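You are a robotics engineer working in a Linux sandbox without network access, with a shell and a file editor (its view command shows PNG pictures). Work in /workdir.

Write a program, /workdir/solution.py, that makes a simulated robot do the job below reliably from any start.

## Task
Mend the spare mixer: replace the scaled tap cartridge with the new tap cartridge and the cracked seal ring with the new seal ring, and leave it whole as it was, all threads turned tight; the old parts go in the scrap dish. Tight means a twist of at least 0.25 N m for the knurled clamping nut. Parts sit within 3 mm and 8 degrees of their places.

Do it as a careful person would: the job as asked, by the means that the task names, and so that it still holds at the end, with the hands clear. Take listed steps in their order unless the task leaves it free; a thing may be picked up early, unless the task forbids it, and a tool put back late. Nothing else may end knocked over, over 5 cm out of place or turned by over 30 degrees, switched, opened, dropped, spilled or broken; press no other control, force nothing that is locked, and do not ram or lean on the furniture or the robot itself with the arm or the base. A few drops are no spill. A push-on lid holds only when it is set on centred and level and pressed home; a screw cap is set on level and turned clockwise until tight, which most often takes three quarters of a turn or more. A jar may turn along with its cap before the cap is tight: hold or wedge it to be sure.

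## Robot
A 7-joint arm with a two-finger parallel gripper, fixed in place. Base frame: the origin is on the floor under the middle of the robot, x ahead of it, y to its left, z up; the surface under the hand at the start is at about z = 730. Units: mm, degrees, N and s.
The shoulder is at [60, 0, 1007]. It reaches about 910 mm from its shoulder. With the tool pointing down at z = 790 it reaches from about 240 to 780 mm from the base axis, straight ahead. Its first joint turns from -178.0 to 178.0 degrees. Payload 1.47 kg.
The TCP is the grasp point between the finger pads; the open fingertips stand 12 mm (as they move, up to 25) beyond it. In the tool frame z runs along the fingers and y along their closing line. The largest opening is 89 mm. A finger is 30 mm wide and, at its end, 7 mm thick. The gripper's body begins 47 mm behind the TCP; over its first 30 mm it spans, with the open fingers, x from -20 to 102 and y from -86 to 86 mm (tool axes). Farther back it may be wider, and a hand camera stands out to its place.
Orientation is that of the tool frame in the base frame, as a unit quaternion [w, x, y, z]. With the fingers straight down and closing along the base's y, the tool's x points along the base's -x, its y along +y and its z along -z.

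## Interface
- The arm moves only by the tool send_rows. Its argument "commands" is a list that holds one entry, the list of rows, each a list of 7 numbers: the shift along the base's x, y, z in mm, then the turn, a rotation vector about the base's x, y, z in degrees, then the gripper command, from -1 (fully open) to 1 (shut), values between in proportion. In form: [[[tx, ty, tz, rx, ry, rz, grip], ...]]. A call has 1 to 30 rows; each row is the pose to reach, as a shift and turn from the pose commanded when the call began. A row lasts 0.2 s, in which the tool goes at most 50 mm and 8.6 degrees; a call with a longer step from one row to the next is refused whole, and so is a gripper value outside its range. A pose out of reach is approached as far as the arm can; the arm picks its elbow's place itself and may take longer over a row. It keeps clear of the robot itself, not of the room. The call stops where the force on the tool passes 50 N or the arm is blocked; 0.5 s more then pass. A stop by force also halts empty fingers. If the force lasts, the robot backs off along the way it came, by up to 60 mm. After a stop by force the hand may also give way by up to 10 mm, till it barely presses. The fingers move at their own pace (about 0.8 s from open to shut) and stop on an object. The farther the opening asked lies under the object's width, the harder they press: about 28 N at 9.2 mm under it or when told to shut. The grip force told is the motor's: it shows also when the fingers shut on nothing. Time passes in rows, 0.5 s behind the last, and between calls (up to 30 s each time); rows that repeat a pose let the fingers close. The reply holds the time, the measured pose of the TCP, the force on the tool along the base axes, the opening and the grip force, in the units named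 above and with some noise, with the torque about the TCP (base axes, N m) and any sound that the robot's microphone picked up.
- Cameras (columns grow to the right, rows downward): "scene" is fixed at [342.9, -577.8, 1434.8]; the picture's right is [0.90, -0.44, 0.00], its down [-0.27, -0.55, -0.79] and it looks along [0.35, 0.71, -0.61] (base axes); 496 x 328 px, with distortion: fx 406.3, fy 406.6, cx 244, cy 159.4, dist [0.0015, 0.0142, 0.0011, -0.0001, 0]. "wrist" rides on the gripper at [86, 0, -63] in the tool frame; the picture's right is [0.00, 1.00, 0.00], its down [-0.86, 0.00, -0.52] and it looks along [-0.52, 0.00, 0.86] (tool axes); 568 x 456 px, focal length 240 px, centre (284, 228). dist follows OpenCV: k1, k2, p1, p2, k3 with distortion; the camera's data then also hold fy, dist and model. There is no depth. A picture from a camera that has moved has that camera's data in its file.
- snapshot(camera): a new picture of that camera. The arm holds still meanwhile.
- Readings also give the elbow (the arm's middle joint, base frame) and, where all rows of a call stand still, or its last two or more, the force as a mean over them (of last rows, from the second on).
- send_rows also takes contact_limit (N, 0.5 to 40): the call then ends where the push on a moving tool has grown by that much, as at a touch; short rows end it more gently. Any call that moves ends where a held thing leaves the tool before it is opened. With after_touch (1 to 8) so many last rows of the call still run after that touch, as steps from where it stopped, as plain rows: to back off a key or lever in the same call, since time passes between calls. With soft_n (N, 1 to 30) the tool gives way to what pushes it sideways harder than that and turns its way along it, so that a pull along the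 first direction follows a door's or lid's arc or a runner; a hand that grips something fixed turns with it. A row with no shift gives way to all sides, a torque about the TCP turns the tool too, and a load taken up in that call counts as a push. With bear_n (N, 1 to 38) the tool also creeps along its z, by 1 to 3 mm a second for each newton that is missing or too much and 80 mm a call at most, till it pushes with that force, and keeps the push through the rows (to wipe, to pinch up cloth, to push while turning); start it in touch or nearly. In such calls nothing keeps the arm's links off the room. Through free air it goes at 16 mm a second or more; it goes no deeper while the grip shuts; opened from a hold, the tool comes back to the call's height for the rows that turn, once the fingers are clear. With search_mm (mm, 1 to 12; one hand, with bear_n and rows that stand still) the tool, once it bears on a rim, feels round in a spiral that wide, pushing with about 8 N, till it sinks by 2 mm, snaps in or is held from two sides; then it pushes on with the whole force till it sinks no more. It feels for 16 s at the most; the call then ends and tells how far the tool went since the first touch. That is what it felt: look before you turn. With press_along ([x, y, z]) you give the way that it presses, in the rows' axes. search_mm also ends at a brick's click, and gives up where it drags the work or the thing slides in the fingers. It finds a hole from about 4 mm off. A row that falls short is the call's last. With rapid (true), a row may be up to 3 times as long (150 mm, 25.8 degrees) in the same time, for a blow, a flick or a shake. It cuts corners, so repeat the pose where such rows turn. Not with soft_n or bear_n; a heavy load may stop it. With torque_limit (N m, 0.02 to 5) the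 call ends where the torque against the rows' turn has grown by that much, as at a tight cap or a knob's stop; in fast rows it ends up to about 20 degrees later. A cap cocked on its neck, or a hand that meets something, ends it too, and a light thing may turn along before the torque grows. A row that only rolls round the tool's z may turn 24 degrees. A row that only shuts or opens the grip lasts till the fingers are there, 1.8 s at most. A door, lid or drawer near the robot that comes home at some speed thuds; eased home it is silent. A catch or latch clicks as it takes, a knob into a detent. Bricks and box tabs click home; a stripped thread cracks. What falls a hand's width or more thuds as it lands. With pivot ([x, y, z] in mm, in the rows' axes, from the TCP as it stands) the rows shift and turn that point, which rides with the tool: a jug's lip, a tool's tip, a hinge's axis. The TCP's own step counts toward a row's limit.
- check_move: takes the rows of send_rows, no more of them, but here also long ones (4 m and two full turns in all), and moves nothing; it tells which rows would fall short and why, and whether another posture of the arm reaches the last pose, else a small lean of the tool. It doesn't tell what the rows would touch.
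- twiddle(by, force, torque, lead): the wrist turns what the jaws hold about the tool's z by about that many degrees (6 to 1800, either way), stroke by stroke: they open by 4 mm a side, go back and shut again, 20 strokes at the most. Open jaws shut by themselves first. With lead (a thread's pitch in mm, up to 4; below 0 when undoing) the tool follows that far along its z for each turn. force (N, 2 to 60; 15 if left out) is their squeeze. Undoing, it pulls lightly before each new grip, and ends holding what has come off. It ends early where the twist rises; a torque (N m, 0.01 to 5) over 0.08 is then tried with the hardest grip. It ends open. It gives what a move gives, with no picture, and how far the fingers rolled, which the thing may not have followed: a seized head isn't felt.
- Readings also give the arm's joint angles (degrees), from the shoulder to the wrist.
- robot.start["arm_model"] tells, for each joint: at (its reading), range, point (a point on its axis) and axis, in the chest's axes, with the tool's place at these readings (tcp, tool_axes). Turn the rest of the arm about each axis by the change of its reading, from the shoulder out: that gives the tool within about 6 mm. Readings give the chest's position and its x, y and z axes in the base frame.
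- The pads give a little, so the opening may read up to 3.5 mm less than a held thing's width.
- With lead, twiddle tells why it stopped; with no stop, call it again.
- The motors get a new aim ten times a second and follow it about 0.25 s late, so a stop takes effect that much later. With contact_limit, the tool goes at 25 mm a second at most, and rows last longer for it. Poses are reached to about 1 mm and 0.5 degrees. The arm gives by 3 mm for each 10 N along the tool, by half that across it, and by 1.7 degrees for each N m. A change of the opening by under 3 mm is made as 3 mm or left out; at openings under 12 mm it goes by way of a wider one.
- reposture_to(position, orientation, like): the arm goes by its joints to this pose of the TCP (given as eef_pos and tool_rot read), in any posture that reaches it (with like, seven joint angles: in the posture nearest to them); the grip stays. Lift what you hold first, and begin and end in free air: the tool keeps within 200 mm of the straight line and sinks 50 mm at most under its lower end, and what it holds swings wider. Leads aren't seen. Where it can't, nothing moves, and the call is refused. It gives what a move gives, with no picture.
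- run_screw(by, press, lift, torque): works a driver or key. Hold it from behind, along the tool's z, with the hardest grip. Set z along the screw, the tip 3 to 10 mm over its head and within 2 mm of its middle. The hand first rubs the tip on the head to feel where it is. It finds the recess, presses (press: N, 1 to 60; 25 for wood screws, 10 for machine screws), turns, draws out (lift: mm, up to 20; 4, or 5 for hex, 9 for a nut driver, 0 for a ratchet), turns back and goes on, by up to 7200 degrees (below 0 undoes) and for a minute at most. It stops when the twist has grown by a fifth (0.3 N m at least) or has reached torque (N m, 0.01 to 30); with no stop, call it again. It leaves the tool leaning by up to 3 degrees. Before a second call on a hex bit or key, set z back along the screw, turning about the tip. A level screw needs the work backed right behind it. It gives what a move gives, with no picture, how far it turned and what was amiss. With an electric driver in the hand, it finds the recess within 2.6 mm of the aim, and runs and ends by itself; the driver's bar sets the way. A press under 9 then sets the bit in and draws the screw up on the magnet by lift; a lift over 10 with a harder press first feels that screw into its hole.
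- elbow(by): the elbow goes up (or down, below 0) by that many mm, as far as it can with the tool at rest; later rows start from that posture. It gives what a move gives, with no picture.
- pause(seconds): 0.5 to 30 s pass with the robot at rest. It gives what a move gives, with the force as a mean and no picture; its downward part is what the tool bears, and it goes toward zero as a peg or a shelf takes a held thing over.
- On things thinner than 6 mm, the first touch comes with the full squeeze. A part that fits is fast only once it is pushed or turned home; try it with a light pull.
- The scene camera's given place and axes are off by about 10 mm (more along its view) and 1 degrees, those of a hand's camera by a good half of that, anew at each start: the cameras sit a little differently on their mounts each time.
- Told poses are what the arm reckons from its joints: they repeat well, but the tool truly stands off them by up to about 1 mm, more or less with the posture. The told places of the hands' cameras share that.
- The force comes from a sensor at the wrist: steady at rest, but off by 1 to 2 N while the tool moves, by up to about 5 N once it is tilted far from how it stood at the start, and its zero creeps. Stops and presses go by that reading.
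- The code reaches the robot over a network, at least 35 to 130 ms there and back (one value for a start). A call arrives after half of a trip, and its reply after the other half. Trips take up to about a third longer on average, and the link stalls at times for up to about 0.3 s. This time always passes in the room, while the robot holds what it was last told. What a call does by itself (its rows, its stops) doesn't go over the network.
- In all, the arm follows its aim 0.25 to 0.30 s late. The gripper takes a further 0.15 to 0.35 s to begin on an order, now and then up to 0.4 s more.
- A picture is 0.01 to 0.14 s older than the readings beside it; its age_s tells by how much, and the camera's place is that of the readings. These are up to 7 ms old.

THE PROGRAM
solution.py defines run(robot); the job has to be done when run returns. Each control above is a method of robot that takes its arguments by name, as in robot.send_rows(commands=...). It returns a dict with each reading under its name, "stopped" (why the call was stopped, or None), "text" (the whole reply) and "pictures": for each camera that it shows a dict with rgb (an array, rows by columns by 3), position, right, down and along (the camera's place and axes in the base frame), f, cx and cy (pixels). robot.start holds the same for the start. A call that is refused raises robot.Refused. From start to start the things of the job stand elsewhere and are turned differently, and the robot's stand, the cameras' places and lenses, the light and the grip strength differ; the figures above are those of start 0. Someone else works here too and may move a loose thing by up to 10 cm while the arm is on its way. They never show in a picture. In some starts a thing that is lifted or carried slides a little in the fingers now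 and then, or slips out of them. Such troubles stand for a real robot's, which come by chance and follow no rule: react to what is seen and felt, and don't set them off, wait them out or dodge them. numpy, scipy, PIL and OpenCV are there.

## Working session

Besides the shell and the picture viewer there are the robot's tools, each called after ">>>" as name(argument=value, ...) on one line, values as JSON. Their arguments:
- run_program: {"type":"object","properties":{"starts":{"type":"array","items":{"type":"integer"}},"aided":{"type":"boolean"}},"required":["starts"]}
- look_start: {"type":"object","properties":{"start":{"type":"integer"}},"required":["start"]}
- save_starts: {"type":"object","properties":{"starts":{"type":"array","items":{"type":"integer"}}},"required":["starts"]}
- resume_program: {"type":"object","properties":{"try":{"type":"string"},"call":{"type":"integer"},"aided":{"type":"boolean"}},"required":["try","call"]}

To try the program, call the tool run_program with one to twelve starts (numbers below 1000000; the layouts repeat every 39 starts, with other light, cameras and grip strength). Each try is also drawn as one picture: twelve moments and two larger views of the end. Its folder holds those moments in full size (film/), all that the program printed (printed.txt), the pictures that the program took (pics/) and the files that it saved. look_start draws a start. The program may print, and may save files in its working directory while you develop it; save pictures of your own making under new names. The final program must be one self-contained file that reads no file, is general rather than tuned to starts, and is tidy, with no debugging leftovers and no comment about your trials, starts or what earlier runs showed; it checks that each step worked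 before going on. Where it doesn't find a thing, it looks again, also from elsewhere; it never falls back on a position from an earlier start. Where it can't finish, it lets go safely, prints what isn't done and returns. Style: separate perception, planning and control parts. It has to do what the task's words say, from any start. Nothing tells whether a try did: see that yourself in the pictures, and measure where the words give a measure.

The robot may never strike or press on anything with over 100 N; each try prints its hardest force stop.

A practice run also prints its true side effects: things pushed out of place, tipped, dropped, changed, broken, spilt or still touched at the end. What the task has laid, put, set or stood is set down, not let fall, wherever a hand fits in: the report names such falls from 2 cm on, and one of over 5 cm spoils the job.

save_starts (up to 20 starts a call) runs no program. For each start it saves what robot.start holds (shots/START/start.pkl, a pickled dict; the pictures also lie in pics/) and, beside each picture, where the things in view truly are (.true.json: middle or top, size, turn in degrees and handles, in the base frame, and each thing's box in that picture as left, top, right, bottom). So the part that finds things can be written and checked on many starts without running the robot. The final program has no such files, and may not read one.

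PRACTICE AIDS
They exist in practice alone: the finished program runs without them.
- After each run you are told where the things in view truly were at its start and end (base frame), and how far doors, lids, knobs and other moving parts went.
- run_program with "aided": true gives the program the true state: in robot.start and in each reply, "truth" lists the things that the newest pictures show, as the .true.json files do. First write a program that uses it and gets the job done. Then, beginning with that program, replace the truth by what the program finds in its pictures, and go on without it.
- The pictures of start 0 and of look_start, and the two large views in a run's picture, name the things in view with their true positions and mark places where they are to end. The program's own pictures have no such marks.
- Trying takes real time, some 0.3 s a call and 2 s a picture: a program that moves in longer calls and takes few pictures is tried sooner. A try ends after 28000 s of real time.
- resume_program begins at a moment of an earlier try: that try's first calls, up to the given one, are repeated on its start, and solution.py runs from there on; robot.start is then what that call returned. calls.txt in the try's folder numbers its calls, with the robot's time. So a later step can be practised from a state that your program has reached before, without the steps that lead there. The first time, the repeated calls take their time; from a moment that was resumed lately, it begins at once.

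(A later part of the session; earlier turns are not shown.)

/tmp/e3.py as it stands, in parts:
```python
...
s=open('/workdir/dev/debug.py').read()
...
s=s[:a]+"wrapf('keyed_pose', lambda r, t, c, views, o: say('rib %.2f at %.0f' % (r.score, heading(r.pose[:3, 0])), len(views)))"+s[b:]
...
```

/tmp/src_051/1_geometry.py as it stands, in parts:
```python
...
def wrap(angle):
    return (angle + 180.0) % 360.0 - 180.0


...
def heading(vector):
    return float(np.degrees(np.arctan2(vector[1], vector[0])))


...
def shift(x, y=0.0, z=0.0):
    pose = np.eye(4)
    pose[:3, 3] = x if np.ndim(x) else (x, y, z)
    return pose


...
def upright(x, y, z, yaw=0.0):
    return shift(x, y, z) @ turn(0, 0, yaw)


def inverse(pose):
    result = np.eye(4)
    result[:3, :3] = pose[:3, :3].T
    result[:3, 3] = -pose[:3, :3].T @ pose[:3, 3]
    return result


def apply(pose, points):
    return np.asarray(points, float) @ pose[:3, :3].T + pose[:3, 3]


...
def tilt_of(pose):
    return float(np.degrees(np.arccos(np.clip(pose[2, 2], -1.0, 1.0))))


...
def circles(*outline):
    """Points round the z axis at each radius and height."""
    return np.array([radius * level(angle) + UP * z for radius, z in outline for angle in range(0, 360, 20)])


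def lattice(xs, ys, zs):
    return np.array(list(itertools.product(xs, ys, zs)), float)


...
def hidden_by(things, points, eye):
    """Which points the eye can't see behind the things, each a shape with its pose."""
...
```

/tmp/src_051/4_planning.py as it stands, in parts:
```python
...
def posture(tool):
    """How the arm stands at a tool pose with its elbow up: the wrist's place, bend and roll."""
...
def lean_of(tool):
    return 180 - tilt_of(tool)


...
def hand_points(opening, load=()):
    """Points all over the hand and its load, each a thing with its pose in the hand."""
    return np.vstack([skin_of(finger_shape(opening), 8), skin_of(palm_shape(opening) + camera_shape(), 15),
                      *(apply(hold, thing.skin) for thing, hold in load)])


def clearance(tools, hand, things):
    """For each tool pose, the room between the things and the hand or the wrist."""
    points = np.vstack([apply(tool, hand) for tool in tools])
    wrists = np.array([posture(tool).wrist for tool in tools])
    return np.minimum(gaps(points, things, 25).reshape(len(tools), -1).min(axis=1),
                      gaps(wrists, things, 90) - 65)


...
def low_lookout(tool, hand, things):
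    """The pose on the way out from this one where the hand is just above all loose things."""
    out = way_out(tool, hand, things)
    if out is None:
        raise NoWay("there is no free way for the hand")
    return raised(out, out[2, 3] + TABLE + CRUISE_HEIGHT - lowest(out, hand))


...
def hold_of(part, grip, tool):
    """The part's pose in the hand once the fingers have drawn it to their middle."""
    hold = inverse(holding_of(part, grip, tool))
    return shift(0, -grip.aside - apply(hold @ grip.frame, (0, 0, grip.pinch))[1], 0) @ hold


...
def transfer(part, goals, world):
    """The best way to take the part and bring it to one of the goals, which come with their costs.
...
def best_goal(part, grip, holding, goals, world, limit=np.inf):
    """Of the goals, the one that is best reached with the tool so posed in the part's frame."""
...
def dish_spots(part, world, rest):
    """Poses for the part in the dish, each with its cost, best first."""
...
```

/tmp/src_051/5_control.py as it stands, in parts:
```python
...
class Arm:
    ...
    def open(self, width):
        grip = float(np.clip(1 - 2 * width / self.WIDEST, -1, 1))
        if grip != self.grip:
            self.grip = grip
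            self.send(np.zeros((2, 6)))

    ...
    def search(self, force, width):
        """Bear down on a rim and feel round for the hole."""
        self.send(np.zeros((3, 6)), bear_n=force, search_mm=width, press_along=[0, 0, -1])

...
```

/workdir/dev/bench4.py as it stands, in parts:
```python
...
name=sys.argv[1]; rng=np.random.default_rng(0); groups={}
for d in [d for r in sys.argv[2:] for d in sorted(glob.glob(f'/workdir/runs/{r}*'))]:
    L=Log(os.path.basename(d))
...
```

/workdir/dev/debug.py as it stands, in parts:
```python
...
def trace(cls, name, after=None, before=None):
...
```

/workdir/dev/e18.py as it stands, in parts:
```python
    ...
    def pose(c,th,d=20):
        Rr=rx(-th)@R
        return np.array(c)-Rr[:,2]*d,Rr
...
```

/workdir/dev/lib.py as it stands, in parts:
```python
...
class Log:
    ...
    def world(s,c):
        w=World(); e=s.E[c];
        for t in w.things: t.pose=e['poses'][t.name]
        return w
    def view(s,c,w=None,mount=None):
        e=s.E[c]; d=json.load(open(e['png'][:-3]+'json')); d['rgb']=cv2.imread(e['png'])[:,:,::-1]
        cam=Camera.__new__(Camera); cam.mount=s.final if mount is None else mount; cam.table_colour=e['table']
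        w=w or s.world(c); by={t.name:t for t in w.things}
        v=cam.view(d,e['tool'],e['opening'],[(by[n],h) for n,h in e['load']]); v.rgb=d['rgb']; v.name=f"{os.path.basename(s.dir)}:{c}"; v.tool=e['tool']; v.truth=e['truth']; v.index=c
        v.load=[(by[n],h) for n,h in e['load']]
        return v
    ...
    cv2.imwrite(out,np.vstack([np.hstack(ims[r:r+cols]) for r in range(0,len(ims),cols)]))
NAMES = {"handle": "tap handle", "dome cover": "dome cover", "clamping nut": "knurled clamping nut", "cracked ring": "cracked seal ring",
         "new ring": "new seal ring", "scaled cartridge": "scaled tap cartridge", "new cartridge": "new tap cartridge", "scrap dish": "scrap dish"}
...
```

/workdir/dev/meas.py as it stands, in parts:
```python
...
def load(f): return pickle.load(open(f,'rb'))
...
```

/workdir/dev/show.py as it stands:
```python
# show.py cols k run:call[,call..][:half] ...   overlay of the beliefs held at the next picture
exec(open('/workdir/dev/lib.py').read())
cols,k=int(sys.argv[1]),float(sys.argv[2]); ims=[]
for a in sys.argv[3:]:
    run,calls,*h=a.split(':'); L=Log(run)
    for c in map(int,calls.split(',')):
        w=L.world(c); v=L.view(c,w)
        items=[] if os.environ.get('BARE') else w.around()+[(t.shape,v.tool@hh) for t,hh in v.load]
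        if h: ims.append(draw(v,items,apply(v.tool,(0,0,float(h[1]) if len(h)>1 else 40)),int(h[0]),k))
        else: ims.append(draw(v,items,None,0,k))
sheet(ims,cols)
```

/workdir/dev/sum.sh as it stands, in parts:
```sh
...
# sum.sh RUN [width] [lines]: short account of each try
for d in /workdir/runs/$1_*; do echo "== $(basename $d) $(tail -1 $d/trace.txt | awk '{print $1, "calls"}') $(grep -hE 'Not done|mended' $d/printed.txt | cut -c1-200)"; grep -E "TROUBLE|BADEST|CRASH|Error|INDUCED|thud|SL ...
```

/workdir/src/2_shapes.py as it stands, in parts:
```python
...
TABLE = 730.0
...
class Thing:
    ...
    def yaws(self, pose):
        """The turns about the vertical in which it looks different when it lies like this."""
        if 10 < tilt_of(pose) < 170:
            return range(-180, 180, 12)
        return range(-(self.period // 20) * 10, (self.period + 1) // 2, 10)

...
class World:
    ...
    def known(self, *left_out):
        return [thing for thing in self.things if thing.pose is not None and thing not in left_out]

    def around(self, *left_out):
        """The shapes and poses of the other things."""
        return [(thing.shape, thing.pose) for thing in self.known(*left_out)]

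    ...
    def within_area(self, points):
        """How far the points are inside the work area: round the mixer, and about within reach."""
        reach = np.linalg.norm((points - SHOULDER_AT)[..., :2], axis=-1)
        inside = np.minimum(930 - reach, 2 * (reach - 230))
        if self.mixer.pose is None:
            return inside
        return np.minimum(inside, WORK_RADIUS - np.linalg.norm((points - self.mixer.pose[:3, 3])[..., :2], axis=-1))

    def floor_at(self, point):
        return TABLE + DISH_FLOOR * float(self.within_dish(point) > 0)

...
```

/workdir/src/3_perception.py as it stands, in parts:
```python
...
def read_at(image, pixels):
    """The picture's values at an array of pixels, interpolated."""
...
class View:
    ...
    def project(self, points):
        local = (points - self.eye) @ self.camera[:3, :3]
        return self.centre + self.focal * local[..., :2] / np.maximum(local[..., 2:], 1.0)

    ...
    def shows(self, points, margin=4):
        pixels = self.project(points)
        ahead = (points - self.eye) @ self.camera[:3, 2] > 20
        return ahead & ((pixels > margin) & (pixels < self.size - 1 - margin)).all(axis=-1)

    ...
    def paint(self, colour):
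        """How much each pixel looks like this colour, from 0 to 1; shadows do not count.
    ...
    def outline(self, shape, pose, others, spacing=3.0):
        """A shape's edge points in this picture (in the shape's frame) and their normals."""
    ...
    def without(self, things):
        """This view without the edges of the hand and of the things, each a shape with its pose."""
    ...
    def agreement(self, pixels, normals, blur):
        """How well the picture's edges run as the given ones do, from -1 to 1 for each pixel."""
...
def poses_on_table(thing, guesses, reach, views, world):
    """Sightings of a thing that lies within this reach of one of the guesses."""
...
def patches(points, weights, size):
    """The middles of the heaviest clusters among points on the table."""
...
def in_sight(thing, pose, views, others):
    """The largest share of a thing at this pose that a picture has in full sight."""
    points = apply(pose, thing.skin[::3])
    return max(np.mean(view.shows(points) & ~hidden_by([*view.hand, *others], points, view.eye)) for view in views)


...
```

```bash
cd /workdir; for s in 33 17; do echo == $s; sed -n '/INDUCED/,$p' runs/052_start$s/trace.txt | sed -E 's/ +/ /g' | cut -c1-170 | head -32; done
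```

```text
== 33
 27 INDUCED DROP ['handle'] [666.1 56.4 928.7] w 42.4
 27 TROUBLE Lost the part slipped out of the fingers at [666.1 56.4 928.7] w 42.4
 27 let_go
 29 * send_rows {'contact_limit': 3} [666.1 56.4 928.8] F [ 1.8 -1.2 0.1] w 42.4 j7 -44 stopped in row 2: touch
 31 take_off handle
 31 found_by_mixer handle
 38 on mixer handle [34, 36, 38] 0.11 [672.2 14. 873.2] yaw -89 tilt 21 | err [ 2.2 -4. 4.2] truth yaw -85 tilt 49 bad 5.4s
 38 locate handle [34, 36, 38] 0.12/0.23/0.23/0.12 [ 731. -106.4 746. ] yaw -92 tilt 90 | err [ 61. -124.4 -123. ] truth yaw -85 tilt 49 BADEST 6.5s
 44 confirmed True 0.18/0.38/0.47/0.21 [215.4 200.6 746. ] yaw 155 tilt 90 | err [-454.6 182.6 -123. ] truth yaw -85 tilt 49 BADEST
 44 take_off dome cover
 44 grasp dome cover
 46 * elbow {'by': 200} [729. -94.3 890.4] F [ 0. -0.2 -0.2] w 71.6 j7 -90 out of reach, approached as far as the arm can: row 1
 50 TROUBLE Trouble the arm does not get where it should at [666.1 54.7 910.4] w 77.5
 50 take_off dome cover
 50 grasp dome cover
 54 TROUBLE Trouble the arm does not get where it should at [665.9 59.8 910.8] w 79.2
 54 take_off dome cover
 54 grasp dome cover
 55 * send_rows {} [666.9 50.3 913.9] F [-4.7 -3.4 10. ] w 74.4 j7 10 stopped in row 3: the arm was blocked (hand on something outside)
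 55 TROUBLE Trouble the hand met something on its way at [666.9 50.3 913.9] w 74.4
 55 take_off dome cover
 55 grasp dome cover
 60 * send_rows {'contact_limit': 5} [665.4 56.3 903. ] F [-1.9 -1.2 3.1] w 74.4 j7 10 stopped in row 4: touch
 61 TROUBLE Trouble the fingers did not get hold of the dome cover at [665. 58.6 907.1] w 73.6
 61 take_off dome cover
 61 found_by_mixer dome cover
 68 on mixer dome cover [64, 66, 68] 0.16 [662.6 59.7 883.9] yaw -93 tilt 25 | err [-2.4 1.7 29.9] truth yaw -90 tilt 0 bad 3.6s
 68 locate dome cover [64, 66, 68] 0.18/0.29/0.13 [220.5 254. 756.6] yaw -100 tilt 90 | err [-444.5 196. -97.4] truth yaw -90 tilt 0 BADEST 5.5s
 69 * elbow {'by': 200} [660.2 68.5 962.6] F [ 0.2 0. -0.2] w 71.6 j7 -98 out of reach, approached as far as the arm can: row 1
 75 confirmed False 0.19/0.19/0.11 none
 75 grasp dome cover
 81 TROUBLE Trouble the fingers did not get hold of the dome cover at [651.5 79.3 930.8] w 71.6
== 17
 82 INDUCED DROP ['clamping nut'] [600.6 -45.6 937.9] w 0.0
 82 TROUBLE Lost the part slipped out of the fingers at [600.6 -45.6 937.9] w 0.0
 82 let_go
 85 take_off clamping nut
 85 found_by_mixer clamping nut
 91 on mixer clamping nut [87, 89, 91] 0.53 [605.1 -42.6 874.1] yaw 35 tilt 37 | err [ 0.1 0.4 -0.9] truth yaw 153 tilt 38 2.7s
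 91 locate clamping nut [87, 89, 91] 0.04/0.07/0.03 none 3.8s
 91 TROUBLE Trouble the hand can't get at the clamping nut at [612.4 -59.8 983.6] w 63.6
 91 take_off clamping nut
 91 found_by_mixer clamping nut
 97 on mixer clamping nut [93, 95, 97] 0.53 [605.3 -42.8 874.3] yaw 41 tilt 38 | err [ 0.3 0.2 -0.7] truth yaw 153 tilt 38 2.7s
 97 locate clamping nut [93, 95, 97] 0.03/0.08/0.05 none 3.8s
 97 TROUBLE Trouble the hand can't get at the clamping nut at [614.1 -24. 963.4] w 63.6
 97 take_off clamping nut
 97 found_by_mixer clamping nut
 102 on mixer clamping nut [98, 100, 102] 0.53 [605.1 -42.8 874.3] yaw 49 tilt 38 | err [ 0.1 0.2 -0.7] truth yaw 153 tilt 38 2.6s
 102 locate clamping nut [98, 100, 102] 0.04/0.08/0.04 none 3.7s
 102 TROUBLE Trouble the hand can't get at the clamping nut at [612.1 -60.3 962.6] w 63.6
 102 take_off clamping nut
 102 found_by_mixer clamping nut
 107 on mixer clamping nut [103, 105, 107] 0.53 [605. -42.9 874.3] yaw 58 tilt 38 | err [-0. 0.1 -0.7] truth yaw 153 tilt 38 2.6s
 107 locate clamping nut [103, 105, 107] 0.03/0.07/0.03 none 3.6s
 107 TROUBLE Trouble the hand can't get at the clamping nut at [614. -24. 963.1] w 63.6
 107 take_off clamping nut
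 107 found_by_mixer clamping nut
 112 on mixer clamping nut [108, 110, 112] 0.54 [605.3 -42.7 874.3] yaw 62 tilt 38 | err [ 0.3 0.3 -0.7] truth yaw 153 tilt 38 2.5s
 112 locate clamping nut [108, 110, 112] 0.04/0.07/0.02 none 3.5s
 112 TROUBLE Trouble the hand can't get at the clamping nut at [612.4 -60. 963.5] w 63.6
 112 take_off clamping nut
 112 found_by_mixer clamping nut
 117 on mixer clamping nut [113, 115, 117] 0.54 [605.2 -42.8 874.3] yaw 66 tilt 38 | err [ 0.2 0.2 -0.7] truth yaw 153 tilt 38 2.9s
 117 locate clamping nut [113, 115, 117] 0.04/0.07/0.05 none 3.8s
```

```bash
cd /workdir; cat > dev/slips.py <<'E'
import glob,re,numpy as np,sys
np.set_printoptions(precision=0,suppress=True)
for d in sorted(glob.glob('/workdir/runs/0[3-9][0-9]_*')+glob.glob('/workdir/runs/1[0-9][0-9]_*')):
    try: T=open(d+'/trace.txt').read().split('\n')
    except Exception: continue
    if int(d.split('/')[-1][:3])<int(sys.argv[1]): continue
    g=None;name='';mix=None
    for i,l in enumerate(T):
        v=lambda s:np.array(re.search(r'\[([^\]]*)\]',s).group(1).split(),float)
        if re.match(r' *\d+ +mixer \[',l): mix=v(l)
        m=re.match(r' *\d+ +grasp (.*)',l)
        if m: name=m.group(1)
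        if 'held w' in l: g=v(l);gc=int(l.split()[0])
        if 'left the tool' in l and '*' in l and g is not None and mix is not None:
            p=v(l[l.index('}')+1:]); print(d.split('/')[-1],name,'calls',int(l.split()[0])-gc,'lift %.0f aside %.0f'%(p[2]-g[2],np.hypot(*(p-g)[:2])),'from mixer %.0f'%np.hypot(*(p-mix)[:2]),'z %.0f'%p[2])
E
python3 dev/slips.py 30
```

```text
035_start10 clamping nut calls 25 lift 50 aside 0 from mixer 1 z 919
035_start3 cracked ring calls 2 lift 30 aside 8 from mixer 8 z 886
035_start7 dome cover calls 3 lift 38 aside 167 from mixer 167 z 900
035_start7 clamping nut calls 2 lift 106 aside 0 from mixer 235 z 864
035_start8 new ring calls 2 lift 2 aside 2 from mixer 9 z 874
035_start9 handle calls 2 lift 112 aside 1 from mixer 150 z 869
037_start10 new ring calls 5 lift 8 aside 6 from mixer 2 z 870
037_start10 new ring calls 7 lift 8 aside 7 from mixer 4 z 870
037_start10 new ring calls 5 lift 14 aside 4 from mixer 1 z 877
039_start13 handle calls 3 lift 17 aside 139 from mixer 140 z 919
040_start56 new cartridge calls 2 lift 132 aside 10 from mixer 138 z 915
040_start56 dome cover calls 2 lift 132 aside 1 from mixer 274 z 889
041_start65 new cartridge calls 2 lift 121 aside 118 from mixer 144 z 904
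041_start66 handle calls 2 lift 106 aside 1 from mixer 158 z 863
042_start45 clamping nut calls 2 lift 151 aside 0 from mixer 250 z 908
042_start49 new ring calls 2 lift 27 aside 3 from mixer 93 z 787
042_start49 dome cover calls 2 lift 174 aside 75 from mixer 93 z 932
042_start49 dome cover calls 2 lift 80 aside 1 from mixer 167 z 849
042_start74 handle calls 2 lift 124 aside 0 from mixer 157 z 880
042_start77 handle calls 3 lift 22 aside 78 from mixer 78 z 925
042_start77 scaled cartridge calls 1 lift 22 aside 1 from mixer 0 z 921
042_start77 clamping nut calls 2 lift 141 aside 0 from mixer 180 z 898
042_start77 clamping nut calls 2 lift 81 aside 0 from mixer 168 z 836
043_start49 dome cover calls 3 lift 44 aside 168 from mixer 167 z 907
043_start49 dome cover calls 3 lift 71 aside 120 from mixer 177 z 836
044_start4 dome cover calls 2 lift 132 aside 0 from mixer 249 z 890
044_start5 scaled cartridge calls 2 lift 44 aside 1 from mixer 0 z 941
044_start7 dome cover calls 5 lift -67 aside 166 from mixer 166 z 795
051_start45 handle calls 3 lift -61 aside 168 from mixer 168 z 841
051_start45 new ring calls 6 lift 10 aside 243 from mixer 144 z 769
051_start78 cracked ring calls 2 lift 92 aside 22 from mixer 282 z 850
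051_start78 scaled cartridge calls 2 lift 85 aside 1 from mixer 292 z 868
051_start82 handle calls 3 lift -1 aside 169 from mixer 169 z 901
051_start83 clamping nut calls 2 lift 149 aside 1 from mixer 244 z 906
052_start28 dome cover calls 11 lift 179 aside 158 from mixer 1 z 937
052_start8 dome cover calls 11 lift 185 aside 165 from mixer 1 z 943
```

```bash
cd /workdir; for s in 12 28; do echo == $s; grep -vE "transfer|  put$|  take |hold kept|elbow|touch$" runs/052_start$s/trace.txt | sed -E 's/ +/ /g' | awk -v s=$s '(s==12 && $1>=130)||(s==28 && $1>=380 && $1<520)' | cut -c1-150 | head -90; done
```

```text
== 12
 132 take_out_old_parts
 132 found_by_mixer scaled cartridge
 139 on mixer scaled cartridge [135, 137, 139] -0.01 [610.4 67.6 857.3] yaw -111 tilt 36 | err [-83.6 -7.4 110.3] truth yaw 79 tilt 90 bad 13.2s
 139 locate scaled cartridge [135, 137, 139] 0.21/0.41 [693.3 73.8 747.1] yaw 79 tilt 90 | err [-0.7 -1.2 0.1] truth yaw 79 tilt 90 6.3s
 146 confirmed True 0.28/0.54 [693.6 74.1 747.1] yaw 80 tilt 90 | err [-0.4 -0.9 0.1] truth yaw 79 tilt 90
 146 found_by_mixer cracked ring
 154 ring seated False []
 154 on mixer cracked ring [148, 152, 154] 0.37 [615. 57.7 833.4] yaw -88 tilt 2 | err [-113. 31.7 99.4] truth yaw -75 tilt 180 bad 1.7s
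 154 locate cracked ring [148, 152, 154] 0.39 [727.8 25.5 734. ] yaw 0 tilt 0 | err [-0.2 -0.5 -0. ] truth yaw -75 tilt 180 0.7s
 161 confirmed True 0.49 [728.1 25.9 734. ] yaw 0 tilt 0 | err [ 0.1 -0.1 -0. ] truth yaw -75 tilt 180
 161 take_off scaled cartridge
 161 scrap_old_parts
 161 scrap cracked ring
 164 locate cracked ring [164] 0.39/0.35 [728.2 25.6 734. ] yaw 0 tilt 0 | err [ 0.2 -0.4 -0. ] truth yaw -75 tilt 180 0.4s
 164 grasp cracked ring
 167 held w 5.2 [732.7 5.5 759.1] lean 18 j7 10/-25
 170 locate scrap dish [170] 0.58 [ 632.6 -156.8 743.7] yaw -68 tilt 0 | err [-0.4 -0.8 0. ] truth yaw -68 tilt 0 0.1s
 176 locate cracked ring [176] 0.57 [ 638.7 -168.7 738. ] yaw -157 tilt 0 | err [-0.3 -0.7 0. ] truth yaw -68 tilt 180 0.1s
 176 scrap_old_parts
 176 scrap scaled cartridge
 176 shift_aside scaled cartridge
 179 locate scaled cartridge [179] 0.50 [694. 73.7 747.1] yaw 79 tilt 90 | err [ 0. -1.3 0.1] truth yaw 79 tilt 90 0.2s
 179 grasp scaled cartridge
 182 held w 34.4 [685.4 79.9 762.8] lean 15 j7 45/32
 192 locate scaled cartridge [192] 0.35/0.17/0.35 [ 464.1 -167.2 747.1] yaw 0 tilt 90 | err [-0.9 0.8 0.1] truth yaw 0 tilt 90 2.7s
 192 scrap_old_parts
 192 scrap scaled cartridge
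 194 locate scaled cartridge [194] 0.44 [ 463.9 -169.2 747.1] yaw -1 tilt 90 | err [-1.1 -1.2 0.1] truth yaw 0 tilt 90 0.3s
 194 grasp scaled cartridge
 197 held w 34.8 [ 464.5 -167. 761.4] lean 30 j7 45/35
 203 * send_rows {} [ 640.6 -132.5 850.9] F [ 1.5 -0.4 0.5] w 34.8 j7 -120 stopped in row 2: the force on the tool passed its limit at 60 N (the readi
 203 TROUBLE Trouble the hand met something on its way at [ 640.6 -132.5 850.9] w 34.8
 203 scrap_old_parts
 203 scrap scaled cartridge
 207 * send_rows {} [ 640.6 -132.6 850.8] F [ 1.3 -0.8 0. ] w 34.8 j7 -120 stopped in row 2: the force on the tool passed its limit at 61 N (the readi
 207 TROUBLE Trouble the hand met something on its way at [ 640.6 -132.6 850.8] w 34.8
 207 scrap_old_parts
 207 scrap scaled cartridge
 210 INDUCED DROP ['scaled cartridge'] [ 640.9 -133. 850.6] w 0.0
 210 TROUBLE Lost the part slipped out of the fingers at [ 640.9 -133. 850.6] w 0.0
 210 let_go
 213 scrap_old_parts
 216 locate scaled cartridge [216] 0.20/0.45 [ 670.6 -165.1 751.1] yaw 23 tilt 90 | err [-1.4 -1.1 -0.9] truth yaw -157 tilt 90 2.8s
 222 confirmed True 0.07/0.43 [ 670.9 -164.6 751.1] yaw 23 tilt 90 | err [-1.1 -0.6 -0.9] truth yaw -157 tilt 90
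 222 insert new cartridge
 222 find_rib new cartridge
 224 locate new cartridge [224] 0.50 [503. 97.3 764. ] yaw -44 tilt 0 | err [-0. 0.3 -0. ] truth yaw -45 tilt 0 0.3s
 224 locate new cartridge [224] 0.50 [503. 97.3 764. ] yaw -44 tilt 0 | err [-0. 0.3 -0. ] truth yaw -45 tilt 0 0.2s
 224 rib 0.00 at 46 1
 227 locate new cartridge [227] 0.43 [505.1 98. 764. ] yaw 92 tilt 0 | err [ 2.1 1. -0. ] truth yaw -45 tilt 0 0.3s
 227 locate new cartridge [224, 227] 0.53 [503.2 97.2 764. ] yaw -45 tilt 0 | err [ 0.2 0.2 -0. ] truth yaw -45 tilt 0 0.4s
 227 rib 0.00 at -45 2
 229 locate new cartridge [229] 0.56 [504.1 97.7 764. ] yaw -45 tilt 0 | err [ 1.1 0.7 -0. ] truth yaw -45 tilt 0 0.2s
 229 locate new cartridge [224, 227, 229] 0.55 [503.4 97. 764. ] yaw -45 tilt 0 | err [ 0.4 0. -0. ] truth yaw -45 tilt 0 0.6s
 229 rib 0.85 at -45 3
 229 rib [503.4 97. 764. ] yaw -45 tilt 0 | err [ 0.4 0. -0. ] truth yaw -45 tilt 0
 231 locate new cartridge [231] 0.48 [503.8 97. 764. ] yaw -49 tilt 0 | err [ 0.8 0. -0. ] truth yaw -45 tilt 0 0.3s
 231 grasp new cartridge
 233 held w 34.8 [504.5 98.5 783.3] lean 0 j7 11/-2
 234 set_on
 236 lower_onto
 238 lowered True [0.7 0.1 0.2]
 240 fit_ring
 245 locate new ring [245] 0.61 [604.8 166. 734. ] yaw 1 tilt 0 | err [-0.2 0. 0. ] truth yaw -57 tilt 0 0.1s
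 245 grasp new ring
 248 held w 6.0 [626.1 167.7 758.8] lean 18 j7 -40/-56
 249 set_on
 251 hold SLID [ 0.5 -0.2 -2.1] 0.37 [622.1 58.9 912.5] yaw -86 tilt 3 | err [0.1 0.9 0.5] truth yaw -57 tilt 4
 252 lower_onto
 254 lowered True [ 1.1 0.5 -1.3]
 256 fit_ring
 256 found_on_cartridge new ring new cartridge
 260 ring seated False [('new', array([619., 57., 854.]), 31)]
 260 ring on new ring [258, 260] 0.40 dir -10 exp 3 z 28 [618.3 57. 853.5] yaw -10 tilt 33 | err [-0.7 -0. -0.5] truth yaw -68 tilt 31
 260 lead_down new ring new cartridge
 260 grasp new ring
 264 held w 48.0 [622.7 56.8 868.5] lean 17 j7 25/13
 267 lower_onto
 268 lowered True [0.3 0.6 0.2]
 270 fit_ring
 270 found_on_cartridge new ring new cartridge
 274 ring seated True [('new', array([615., 58., 836.]), 0)]
 274 fit_nut
 278 locate clamping nut [278] 0.61 [462.9 211.5 741.5] yaw -5 tilt 0 | err [-0.1 -0.5 -0.5] truth yaw 151 tilt 0 0.1s
 278 grasp clamping nut
 281 held w 47.2 [463.1 211.5 758.1] lean 0 j7 20/1
 284 INDUCED DROP ['clamping nut'] [462.9 212.2 769.4] w 47.2
 284 TROUBLE Lost the part slipped out of the fingers at [462.9 212.2 769.4] w 47.2
 284 let_go
 288 fit_nut
== 28
 380 locate handle [380] 0.20/0.37/0.25/0.26 [834.9 16.3 746. ] yaw 78 tilt 90 | err [19.9 -2.7 3. ] truth yaw -103 tilt 180 BADEST 2.7s
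 386 confirmed True 0.34/0.27/0.25/0.59 [815.3 19.6 743. ] yaw -102 tilt 180 | err [ 0.3 0.6 -0. ] truth yaw -103 tilt 180
 386 shift_aside handle
 386 shove handle
 386 shoving (array([816.2, -45.8, 764.1]), array([ 0., 36., 0.]), 25) 5.5s
 388 locate handle [388] 0.57 [815.7 20.8 743. ] yaw -102 tilt 180 | err [ 0.7 1.8 -0. ] truth yaw -103 tilt 180 0.2s
 394 locate handle [394] 0.20/0.40/0.31/0.26 [835.3 17.7 746. ] yaw 78 tilt 90 | err [20.3 -1.3 3. ] truth yaw -103 tilt 180 BADEST 3.1s
 400 confirmed True 0.32/0.26/0.25/0.59 [815.3 19.8 743. ] yaw -102 tilt 180 | err [ 0.3 0.8 -0. ] truth yaw -103 tilt 180
 400 shift_aside handle
 400 shove handle
 400 shoving (array([816.1, -47.6, 764.1]), array([ 0., 36., 0.]), 25) 5.6s
 402 locate handle [402] 0.59 [815.5 20.2 743. ] yaw -102 tilt 180 | err [ 0.5 1.2 -0. ] truth yaw -103 tilt 180 0.2s
 408 locate handle [408] 0.19/0.39/0.27/0.23 [835.2 15.8 746. ] yaw 78 tilt 90 | err [20.2 -3.2 3. ] truth yaw -103 tilt 180 BADEST 2.9s
 414 confirmed True 0.32/0.27/0.24/0.59 [815.3 19.6 743. ] yaw -102 tilt 180 | err [ 0.3 0.6 -0. ] truth yaw -103 tilt 180
 414 shift_aside handle
 414 shove handle
 414 shoving (array([816.2, -45.8, 764.1]), array([ 0., 36., 0.]), 25) 5.4s
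 416 locate handle [416] 0.59 [815.5 20.2 743. ] yaw -102 tilt 180 | err [ 0.5 1.2 -0. ] truth yaw -103 tilt 180 0.2s
 422 locate handle [422] 0.18/0.42/0.31/0.22 [835.6 15.1 746. ] yaw 78 tilt 90 | err [20.6 -3.9 3. ] truth yaw -103 tilt 180 BADEST 2.9s
 428 confirmed True 0.35/0.26/0.26/0.59 [815.2 19.8 743. ] yaw -102 tilt 180 | err [ 0.2 0.8 -0. ] truth yaw -103 tilt 180
 428 shift_aside handle
 428 shove handle
 428 shoving (array([816. , -47.6, 764.1]), array([ 0., 36., 0.]), 25) 5.7s
 430 locate handle [430] 0.58 [815.5 20.4 743. ] yaw -102 tilt 180 | err [ 0.5 1.4 -0. ] truth yaw -103 tilt 180 0.2s
 436 locate handle [436] 0.20/0.37/0.30/0.22 [835.5 16.9 746. ] yaw 78 tilt 90 | err [20.5 -2.1 3. ] truth yaw -103 tilt 180 BADEST 3.2s
 442 confirmed True 0.35/0.24/0.26/0.60 [815.4 19.6 743. ] yaw -102 tilt 180 | err [ 0.4 0.6 -0. ] truth yaw -103 tilt 180
 442 shift_aside handle
 442 shove handle
 442 shoving (array([816.2, -47.8, 764.1]), array([ 0., 36., 0.]), 25) 5.8s
 444 locate handle [444] 0.59 [815.6 20.6 743. ] yaw -102 tilt 180 | err [ 0.6 1.6 -0. ] truth yaw -103 tilt 180 0.2s
 450 locate handle [450] 0.19/0.37/0.30/0.24 [835.5 16.4 746. ] yaw 78 tilt 90 | err [20.5 -2.6 3. ] truth yaw -103 tilt 180 BADEST 3.4s
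 456 confirmed True 0.34/0.27/0.23/0.60 [815.4 19.7 743. ] yaw -102 tilt 180 | err [ 0.4 0.7 -0. ] truth yaw -103 tilt 180
 456 TROUBLE Trouble the handle can't be taken as it should at [750.6 24.3 910.7] w 0.0
 456 press_on handle
 456 shift_aside handle
 456 shove handle
 456 shoving (array([816.1, -47.7, 764.1]), array([ 0., 36., 0.]), 25) 5.8s
 458 locate handle [458] 0.59 [815.7 20.2 743. ] yaw -102 tilt 180 | err [ 0.7 1.2 -0. ] truth yaw -103 tilt 180 0.2s
 464 locate handle [464] 0.22/0.37/0.30/0.27 [835.7 18.8 746. ] yaw 78 tilt 90 | err [20.7 -0.2 3. ] truth yaw -103 tilt 180 BADEST 3.2s
 470 confirmed True 0.34/0.25/0.22/0.56 [815.4 19.9 743. ] yaw -102 tilt 180 | err [ 0.4 0.9 -0. ] truth yaw -103 tilt 180
 470 shift_aside handle
 470 shove handle
 470 shoving (array([816.2, -47.6, 764.1]), array([ 0., 36., 0.]), 25) 5.7s
 472 locate handle [472] 0.60 [815.7 20.5 743. ] yaw -102 tilt 180 | err [ 0.7 1.5 -0. ] truth yaw -103 tilt 180 0.2s
 478 locate handle [478] 0.19/0.42/0.31/0.27 [835.3 17.4 746. ] yaw 78 tilt 90 | err [20.3 -1.6 3. ] truth yaw -103 tilt 180 BADEST 3.4s
 484 confirmed True 0.36/0.26/0.23/0.57 [815.5 19.6 743. ] yaw -102 tilt 180 | err [ 0.5 0.6 -0. ] truth yaw -103 tilt 180
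 484 shift_aside handle
 484 shove handle
 484 shoving (array([816.2, -47.7, 764.1]), array([ 0., 36., 0.]), 25) 5.7s
 486 locate handle [486] 0.59 [815.7 20.8 743. ] yaw -102 tilt 180 | err [ 0.7 1.8 -0. ] truth yaw -103 tilt 180 0.2s
 493 locate handle [493] 0.20/0.42/0.28/0.27 [835.3 19.3 746. ] yaw 79 tilt 90 | err [20.3 0.3 3. ] truth yaw -103 tilt 180 BADEST 3.1s
 499 confirmed True 0.33/0.27/0.26/0.58 [815.3 19.6 743. ] yaw -102 tilt 180 | err [ 0.3 0.6 -0. ] truth yaw -103 tilt 180
 499 shift_aside handle
 499 shove handle
 499 shoving (array([816.2, -45.8, 764.1]), array([ 0., 36., 0.]), 25) 5.9s
 501 locate handle [501] 0.62 [815.7 20.6 743. ] yaw -102 tilt 180 | err [ 0.7 1.6 -0. ] truth yaw -103 tilt 180 0.2s
 507 locate handle [507] 0.20/0.35/0.26/0.23 [835.6 15.2 746. ] yaw 77 tilt 90 | err [20.6 -3.8 3. ] truth yaw -103 tilt 180 BADEST 3.4s
 513 confirmed True 0.34/0.28/0.26/0.60 [815.4 19.6 743. ] yaw -102 tilt 180 | err [ 0.4 0.6 -0. ] truth yaw -103 tilt 180
 513 shift_aside handle
 513 shove handle
 513 shoving (array([816.1, -47.8, 764.1]), array([ 0., 36., 0.]), 25) 5.9s
 515 locate handle [515] 0.60 [815.6 20.5 743. ] yaw -102 tilt 180 | err [ 0.6 1.5 -0. ] truth yaw -103 tilt 180 0.2s
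```

```bash
cd /workdir; sed -n '/^ 197/,/^ 213/p' runs/052_start12/trace.txt | cut -c1-260;  sed -n '197,206p' runs/052_start12/calls.txt | cut -c1-300; python3 dev/show.py 2 1 052_start12:$(python3 -c "
import pickle;print(','.join([str(e['call']) for e in pickle.load(open('runs/052_start12/log.pkl','rb')) if 197<e['call']<210]))")
```

```text
 197      held w 34.8 [ 464.5 -167.   761.4] lean 30 j7 45/35
 198    put
 203        * send_rows {} [ 640.6 -132.5  850.9] F [ 1.5 -0.4  0.5] w 34.8 j7 -120 stopped in row 2: the force on the tool passed its limit at 60 N (the readings are from after the stop)
 203      TROUBLE Trouble the hand met something on its way at [ 640.6 -132.5  850.9] w 34.8
 203  scrap_old_parts
 203   scrap scaled cartridge
 203    put
 207        * send_rows {} [ 640.6 -132.6  850.8] F [ 1.3 -0.8  0. ] w 34.8 j7 -120 stopped in row 2: the force on the tool passed its limit at 61 N (the readings are from after the stop)
 207      TROUBLE Trouble the hand met something on its way at [ 640.6 -132.6  850.8] w 34.8
 207  scrap_old_parts
 207   scrap scaled cartridge
 207    put
 210      INDUCED DROP ['scaled cartridge'] [ 640.9 -133.   850.6] w 0.0
 210      TROUBLE Lost the part slipped out of the fingers at [ 640.9 -133.   850.6] w 0.0
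 210  let_go
 213     * send_rows {'contact_limit': 10} [ 639.9 -133.9  851.4] F [ 1.7 -2.3  0.3] w 54.0 j7 -120 stopped in row 3: touch
197 506.9 s send_rows
198 507.9 s send_rows
199 515.0 s send_rows
200 517.8 s send_rows
201 519.0 s send_rows
202 520.3 s send_rows
203 521.2 s send_rows
204 522.8 s send_rows
205 524.0 s send_rows
206 525.3 s send_rowsTraceback (most recent call last):
  File "/workdir/dev/show.py", line 6, in <module>
    for c in map(int,calls.split(',')):
             ~~~^^^^^^^^^^^^^^^^^^^^^^
ValueError: invalid literal for int() with base 10: ''
```

View /workdir/tmp/m.png

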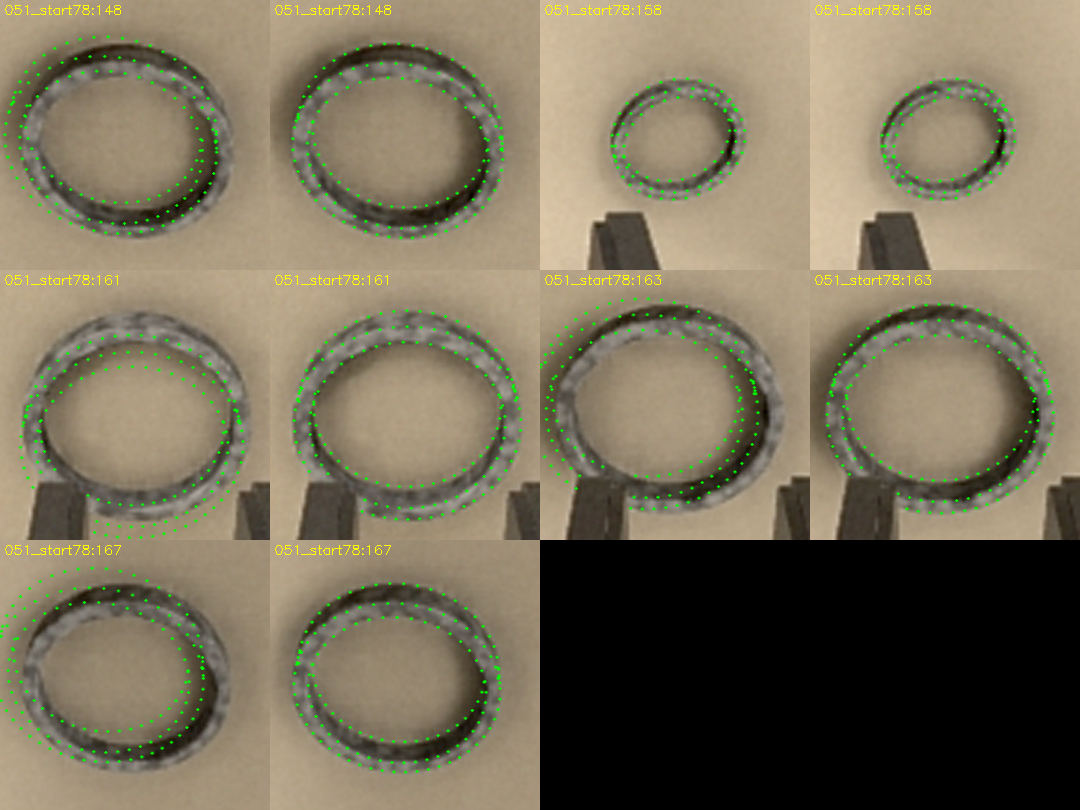

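```bash
cd /workdir; ls runs/052_start12/film; cat > tmp/a.py <<'E'
exec(open('/workdir/dev/lib.py').read())
L=Log('052_start12'); w=L.world(194); t=w.old_cartridge
goals=dish_spots(t,w,t.standing); grip,tool=transfer(t,goals,w); h=inverse(hold_of(t,grip,tool)); t.pose=None
g=best_goal(t,grip,h,goals,w)[1]; T=g@h
print(T, lean_of(T), posture(T)); hand=hand_points(35,[(t,inverse(h))])
lo=low_lookout(shift(0,0,30)@T,hand,w.known()); print(lo[:3,3],posture(lo),clearance([lo,T],hand,w.known()))
print([(x.name,x.pose[:3,3]) for x in w.known()])
E
python3 tmp/a.py
```

```text
00_0s.png
01_48s.png
02_100s.png
03_162s.png
04_233s.png
05_331s.png
06_425s.png
07_590s.png
08_813s.png
09_1053s.png
10_1267s.png
11_1478s.png
[[   0.31    0.79    0.54  635.43]
 [   0.39   -0.62    0.68 -130.54]
 [   0.87    0.     -0.5   765.71]
 [   0.      0.      0.      1.  ]] 59.99999999884804 Posture(wrist=array([ 484.66, -246.18,  940.86]), stretch=495.2952866257879, bend=61.00214557158503, roll=-141.7053321885448)
[ 635.43 -130.54  841.71] Posture(wrist=array([ 476.86, -244.25, 1011.15]), stretch=483.16679813210254, bend=62.70704026563919, roll=-134.26681932444296) [-10.52  -0.  ]
[('mixer', array([614.88,  57.17, 730.  ])), ('card', array([769.66,  58.84, 730.  ])), ('scrap dish', array([ 632.56, -156.82,  730.  ])), ('handle', array([644.12,  28.27, 756.  ])), ('dome cover', array([465.87, -17.25, 730.  ])), ('clamping nut', array([462.8 , 211.55, 730.  ])), ('new cartridge', array([504.15,  97.24, 730.  ])), ('cracked ring', array([ 638.7 , -168.67,  734.  ])), ('new ring', array([604.68, 165.47, 730.  ]))]
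```

```bash
cd /workdir; grep -vE "  put$|  take |elbow" runs/052_start12/trace.txt | sed -E 's/ +/ /g' | awk '($1>=370)' | cut -c1-170 | head -60; python3 -c "
import pickle;print([e['call'] for e in pickle.load(open('runs/052_start12/log.pkl','rb')) if 370<e['call']])"
```

```text
 370 locate handle [370] 0.35/0.23/0.30/0.35/0.27 [674.6 -82.7 746. ] yaw -65 tilt 90 | err [ 390.6 -120.7 -1. ] truth yaw -175 tilt 90 BADEST 4.7s
 370 shift_aside handle
 370 transfer None 0.1s
 370 transfer None 0.1s
 370 transfer None 0.1s
 370 transfer None 0.1s
 370 transfer None 0.1s
 370 shove handle
 370 shoving (array([ 721. , -144.4, 767.3]), array([-18. , 31.2, 0. ]), 25) 8.7s
 372 locate handle [372] 0.44 [681.1 -94.5 746. ] yaw -81 tilt 90 | err [ 397.1 -132.5 -1. ] truth yaw -175 tilt 90 BADEST 0.2s
 372 shift_aside handle
 372 transfer None 0.1s
 372 transfer None 0.1s
 372 transfer None 0.1s
 372 transfer None 0.1s
 372 transfer None 0.1s
 372 shove handle
 372 shoving (array([ 724.1, -143.5, 763. ]), array([-18. , 31.2, 0. ]), 0) 9.9s
 374 locate handle [374] 0.38/0.25/0.33/0.30/0.34 [676.7 -89.8 746. ] yaw -65 tilt 90 | err [ 392.7 -127.8 -1. ] truth yaw -175 tilt 90 BADEST 3.3s
 374 shift_aside handle
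 374 transfer None 0.1s
 374 transfer None 0.1s
 374 transfer None 0.1s
 374 transfer None 0.1s
 374 transfer None 0.1s
 374 shove handle
 374 shoving (array([ 732.9, -129.2, 763. ]), array([-25.5, 25.5, 0. ]), 0) 9.3s
 376 locate handle [376] 0.32/0.22/0.33/0.30/0.26 [679.2 -86.4 746. ] yaw -77 tilt 90 | err [ 395.2 -124.4 -1. ] truth yaw -175 tilt 90 BADEST 4.4s
 376 shift_aside handle
 376 transfer None 0.1s
 376 transfer None 0.1s
 376 transfer None 0.1s
 376 transfer None 0.1s
 376 transfer None 0.1s
 376 shove handle
 376 shoving (array([ 725.5, -146.4, 763. ]), array([-18. , 31.2, 0. ]), 0) 9.0s
 378 locate handle [378] 0.29/0.27/0.28/0.33/0.04 [669.4 -89.8 746. ] yaw -64 tilt 90 | err [ 385.4 -127.8 -1. ] truth yaw -175 tilt 90 BADEST 3.8s
 384 confirmed True 0.24/0.32/0.31/0.37 [646.9 -9.3 743. ] yaw -88 tilt 180 | err [362.9 -47.3 -4. ] truth yaw -175 tilt 90 BADEST
 384 shift_aside handle
 384 transfer None 0.5s
 384 transfer None 0.5s
 384 transfer None 0.5s
 384 transfer None 0.5s
 384 transfer None 0.5s
 384 shove handle
 384 shoving None 40.5s
 384 TROUBLE Trouble the hand can't get at the handle at [662.5 -74. 848. ] w 0.0
 384 press_on handle
 387 locate handle [387] 0.27/0.38/0.46/0.35/0.27 [679.2 -75.3 746. ] yaw -68 tilt 90 | err [ 395.2 -113.3 -1. ] truth yaw -175 tilt 90 BADEST 3.6s
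 393 confirmed True 0.24/0.25/0.29/0.31 [646.2 -10. 743. ] yaw -91 tilt 180 | err [362.2 -48. -4. ] truth yaw -175 tilt 90 BADEST
 393 shift_aside handle
 393 transfer None 0.5s
 393 transfer None 0.5s
 393 transfer None 0.5s
 393 transfer None 0.5s
 393 transfer None 0.5s
 393 shove handle
 393 shoving None 40.6s
 393 TROUBLE Trouble the hand can't get at the handle at [672.9 -60. 847.3] w 0.0
 393 press_on handle
[372, 374, 376, 378, 380, 382, 384, 387, 389, 391, 393, 396, 398, 400, 402, 405, 407, 409, 411, 414, 416, 418, 420, 423, 425, 427, 429, 432, 434, 436, 438, 440, 442, 445, 447]
```

```bash
cd /workdir; grep -E "handle" runs/052_start12/trace.txt | sed -E 's/ +/ /g' | awk '($1<70)' | cut -c1-170 | head -20; python3 dev/show.py 2 1 052_start12:372,380,382,384
```

```text
 13 take_off handle
 13 grasp handle
 23 INDUCED DROP ['handle'] [577.2 38.5 928.5] w 0.0
 26 take_off handle
 26 found_by_mixer handle
 32 on mixer handle [28, 30, 32] -0.06 [610. 10.1 881.1] yaw -88 tilt 23 | err [326. -27.9 134.1] truth yaw -175 tilt 90 bad 5.5s
 32 locate handle [28, 30, 32] 0.23/0.31/0.52/0.18 [131.6 253.6 746. ] yaw 164 tilt 90 | err [-152.4 215.6 -1. ] truth yaw -175 tilt 90 BADEST 11.0s
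 41 locate handle [41] 0.19/0.32/0.32/0.27 [657.3 -88.9 746. ] yaw -76 tilt 90 | err [ 373.3 -126.9 -1. ] truth yaw -175 tilt 90 BADEST 4.7s
```

View /workdir/tmp/m.png

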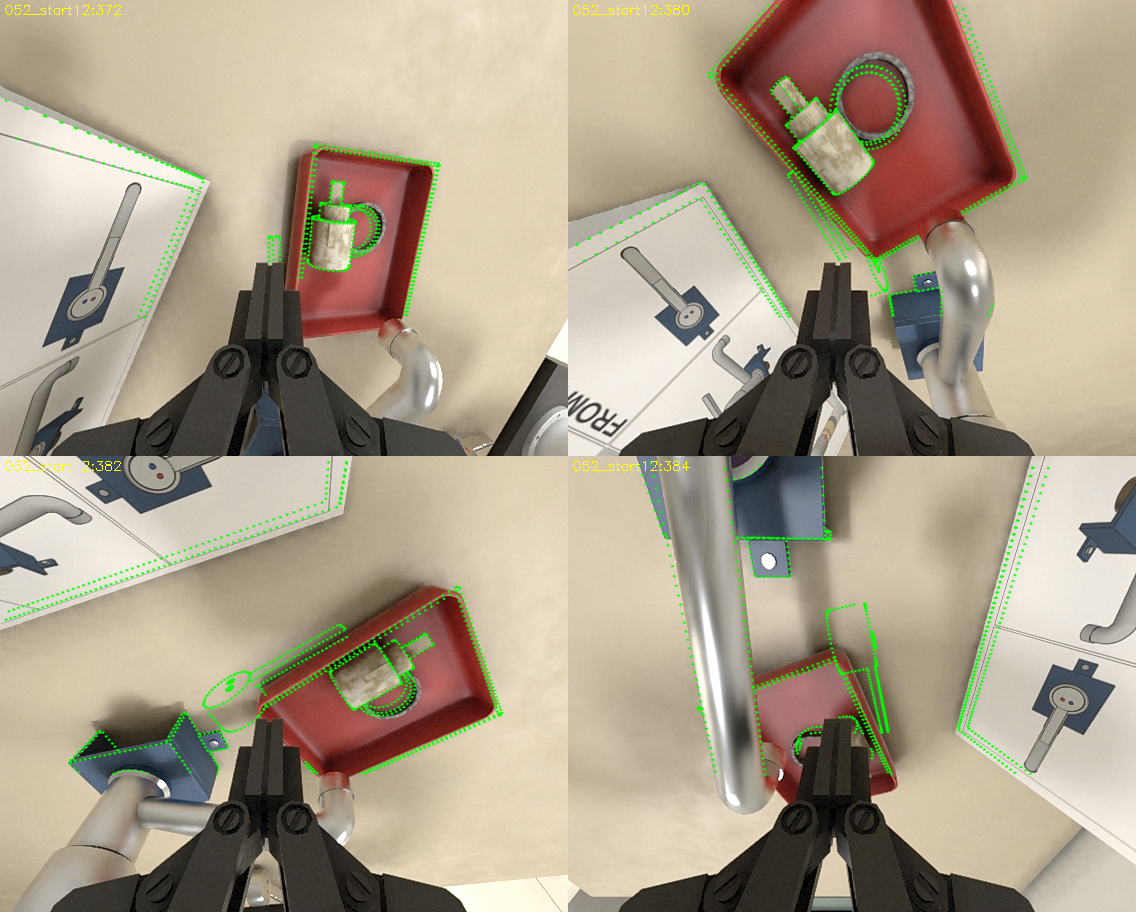

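```bash
cd /workdir; cat dev/bench4.py; cat > dev/feat.py <<'E'
# features of true and false handle candidates: feat.py PART/PARTS runs
exec(open('/workdir/dev/lib.py').read())
k,K=map(int,sys.argv[1].split('/')); out=[]; rng=np.random.default_rng(1)
runs=sorted(d for r in sys.argv[2:] for d in glob.glob(f'/workdir/runs/{r}*'))[k::K]
def feats(t,pose,V,o):
    F=[]
    for sh,rest in ((t.shape[:1],t.shape[1:]),(t.shape[1:2],t.shape[:1]),(t.shape[2:],t.shape[:2])):
        tot=n=0
        for v in V:
            P,N=v.outline(sh,pose,[*o,(rest,pose)])
            if len(P): tot+=v.agreement(v.project(apply(pose,P)),N,0.5).sum(); n+=len(P)
        F+=[tot,n]
    P=apply(pose,np.vstack([circles((21.9,6),(21.9,14),(15,25.3),(8,25.5),(15,0)),lattice(range(30,96,8),(-7,0,7),(17.5,20.4,23.3))]))
    C=[]
    for v in V:
        Q=P[v.shows(P)&~hidden_by([(t.shape,pose),*v.hand,*o],P,v.eye)]
        if len(Q): C.append(np.c_[[read_at(v.paint(c),v.project(Q)) for c in ('grey','red','blue','chrome')]].T)
    return F+(list(np.vstack(C).mean(0)) if C else [0,0,0,0])
for run in runs:
    try: L=Log(os.path.basename(run))
    except Exception: continue
    cs=[c for c,e in L.E.items() if c>20 and 'handle' not in [x for x,_ in e['load']] and e['poses']['mixer'] is not None]
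    C=list(L.E); good=[]
    for c in cs:
        r=L.E[c]['truth'].get('tap handle')
        if r and r['centre'][2]<800:
            loc=apply(inverse(L.E[c]['tool']@L.final),r['centre'])
            if 0<loc[2]<300 and (np.abs(loc[:2])<loc[2]*0.6).all(): good.append(c)
    odd=[c for c in good if L.E[c]['truth']['tap handle'].get('tilt',0)>10]
    pick=list(rng.permutation(odd)[:4])+list(rng.permutation(good)[:1])+list(rng.permutation(cs)[:1])
    for c in pick:
        w=L.world(c); t=w.handle; r=L.E[c]['truth'].get('tap handle')
        if r and r['centre'][2]>800: continue
        t.pose=None; o=w.around(t); V=[L.view(c,w).without(o)]
        spots=V[0].spots(t.colour,TABLE+13,o); spots=spots[w.within_area(spots)>10]
        places=[(*p[:2],w.floor_at(p)) for p in patches(spots,np.ones(len(spots)),55)]
        for rest in (t.standing,*t.tumbled):
            S=poses_on_table(t,[upright(*p,y)@rest for p in places for y in t.yaws(rest)],55,V,w)
            if r and abs(tilt_of(rest)-r.get('tilt',0))<20:
                S+=sorted(poses_on_table(t,[upright(*r['centre'][:2],w.floor_at(np.array(r['centre'],float)),r['yaw'])@rest@shift(-t.centre*(1,0,0))],10,V,w),key=lambda s:-s.score)[:1]
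            for pose,sc in S:
                d=np.linalg.norm(apply(pose,t.centre)-r['centre']) if r else 999
                ok=d<4 and abs(tilt_of(pose)-r.get('tilt',0))<20 and abs(wrap(heading(pose[:3,0])-r['yaw']))<8
                out.append((V[0].name,1 if ok else 0 if d>70 else -1,tilt_of(pose),sc,in_sight(t,pose,V,o),feats(t,pose,V,o)))
pickle.dump(out,open(f'/workdir/tmp/feat{k}.pkl','wb'))
E
(timeout 560 python3 dev/feat.py 0/2 042 044 050 051 052 & timeout 560 python3 dev/feat.py 1/2 042 044 050 051 052; wait); ls -la tmp/feat*.pkl
```

```text
# bench4.py NAME runs... : global search on pairs of logged close views: true score (negative: missed), best false score
exec(open('/workdir/dev/lib.py').read())
name=sys.argv[1]; rng=np.random.default_rng(0); groups={}
for d in [d for r in sys.argv[2:] for d in sorted(glob.glob(f'/workdir/runs/{r}*'))]:
    L=Log(os.path.basename(d))
    for c in list(L.E)[5:]:
        e=L.E[c]; tr=e['truth'].get(NAMES[name])
        if not tr or tr['centre'][2]>775 or e['load'] or 5<tr['tilt']%90<85: continue
        C=np.array(tr['centre'],float); cam=e['tool']@L.final; loc=apply(inverse(cam),C)
        if np.linalg.norm(loc)>float(os.environ.get('D',300)) or (np.abs(loc[:2])>loc[2]*np.array((0.8,0.5))).any(): continue
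        groups.setdefault((d,round(tr['tilt']/90)*90,round(C[0]/4),round(C[1]/4)),{}).setdefault(round(heading(cam[:3,3]-C)/30),(L,c,C))
N=int(os.environ.get('N',6)); t0=time.time()
for k in (0,90,180):
    pairs=[(g[a],g[b]) for key,g in groups.items() if key[1]==k for a in g for b in g if a<b and abs(wrap(30*(a-b)))>=60]; rows=[]
    for i in rng.permutation(len(pairs))[:N]:
        (L,c,C),(_,c2,_)=pairs[i]; w=L.world(max(c,c2)); vs=[L.view(c,w),L.view(c2,w)]; t=[x for x in w.things if x.name==name][0]; t.pose=None
        p,s=search_table(t,vs,w); ok=p is not None and np.linalg.norm(apply(p,t.centre)-C)<4 and abs(tilt_of(p)-k)<20
        old=w.has_room; w.has_room=lambda th,po: old(th,po) and np.linalg.norm(apply(po,t.centre)-C)>t.radius+15
        q,f=search_table(t,vs,w); rows.append((s if ok else -s,f,vs[0].name+','+str(c2)))
    if rows: print(name,k,'true',np.sort([r[0] for r in rows]),'false',np.sort([r[1] for r in rows]).clip(0),[r[2] for r in sorted(rows)[:2]],'%.0fs'%(time.time()-t0),flush=True)
-rw-r--r-- 1 agent agent 117534 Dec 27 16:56 tmp/feat0.pkl
-rw-r--r-- 1 agent agent 147091 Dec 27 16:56 tmp/feat1.pkl
```

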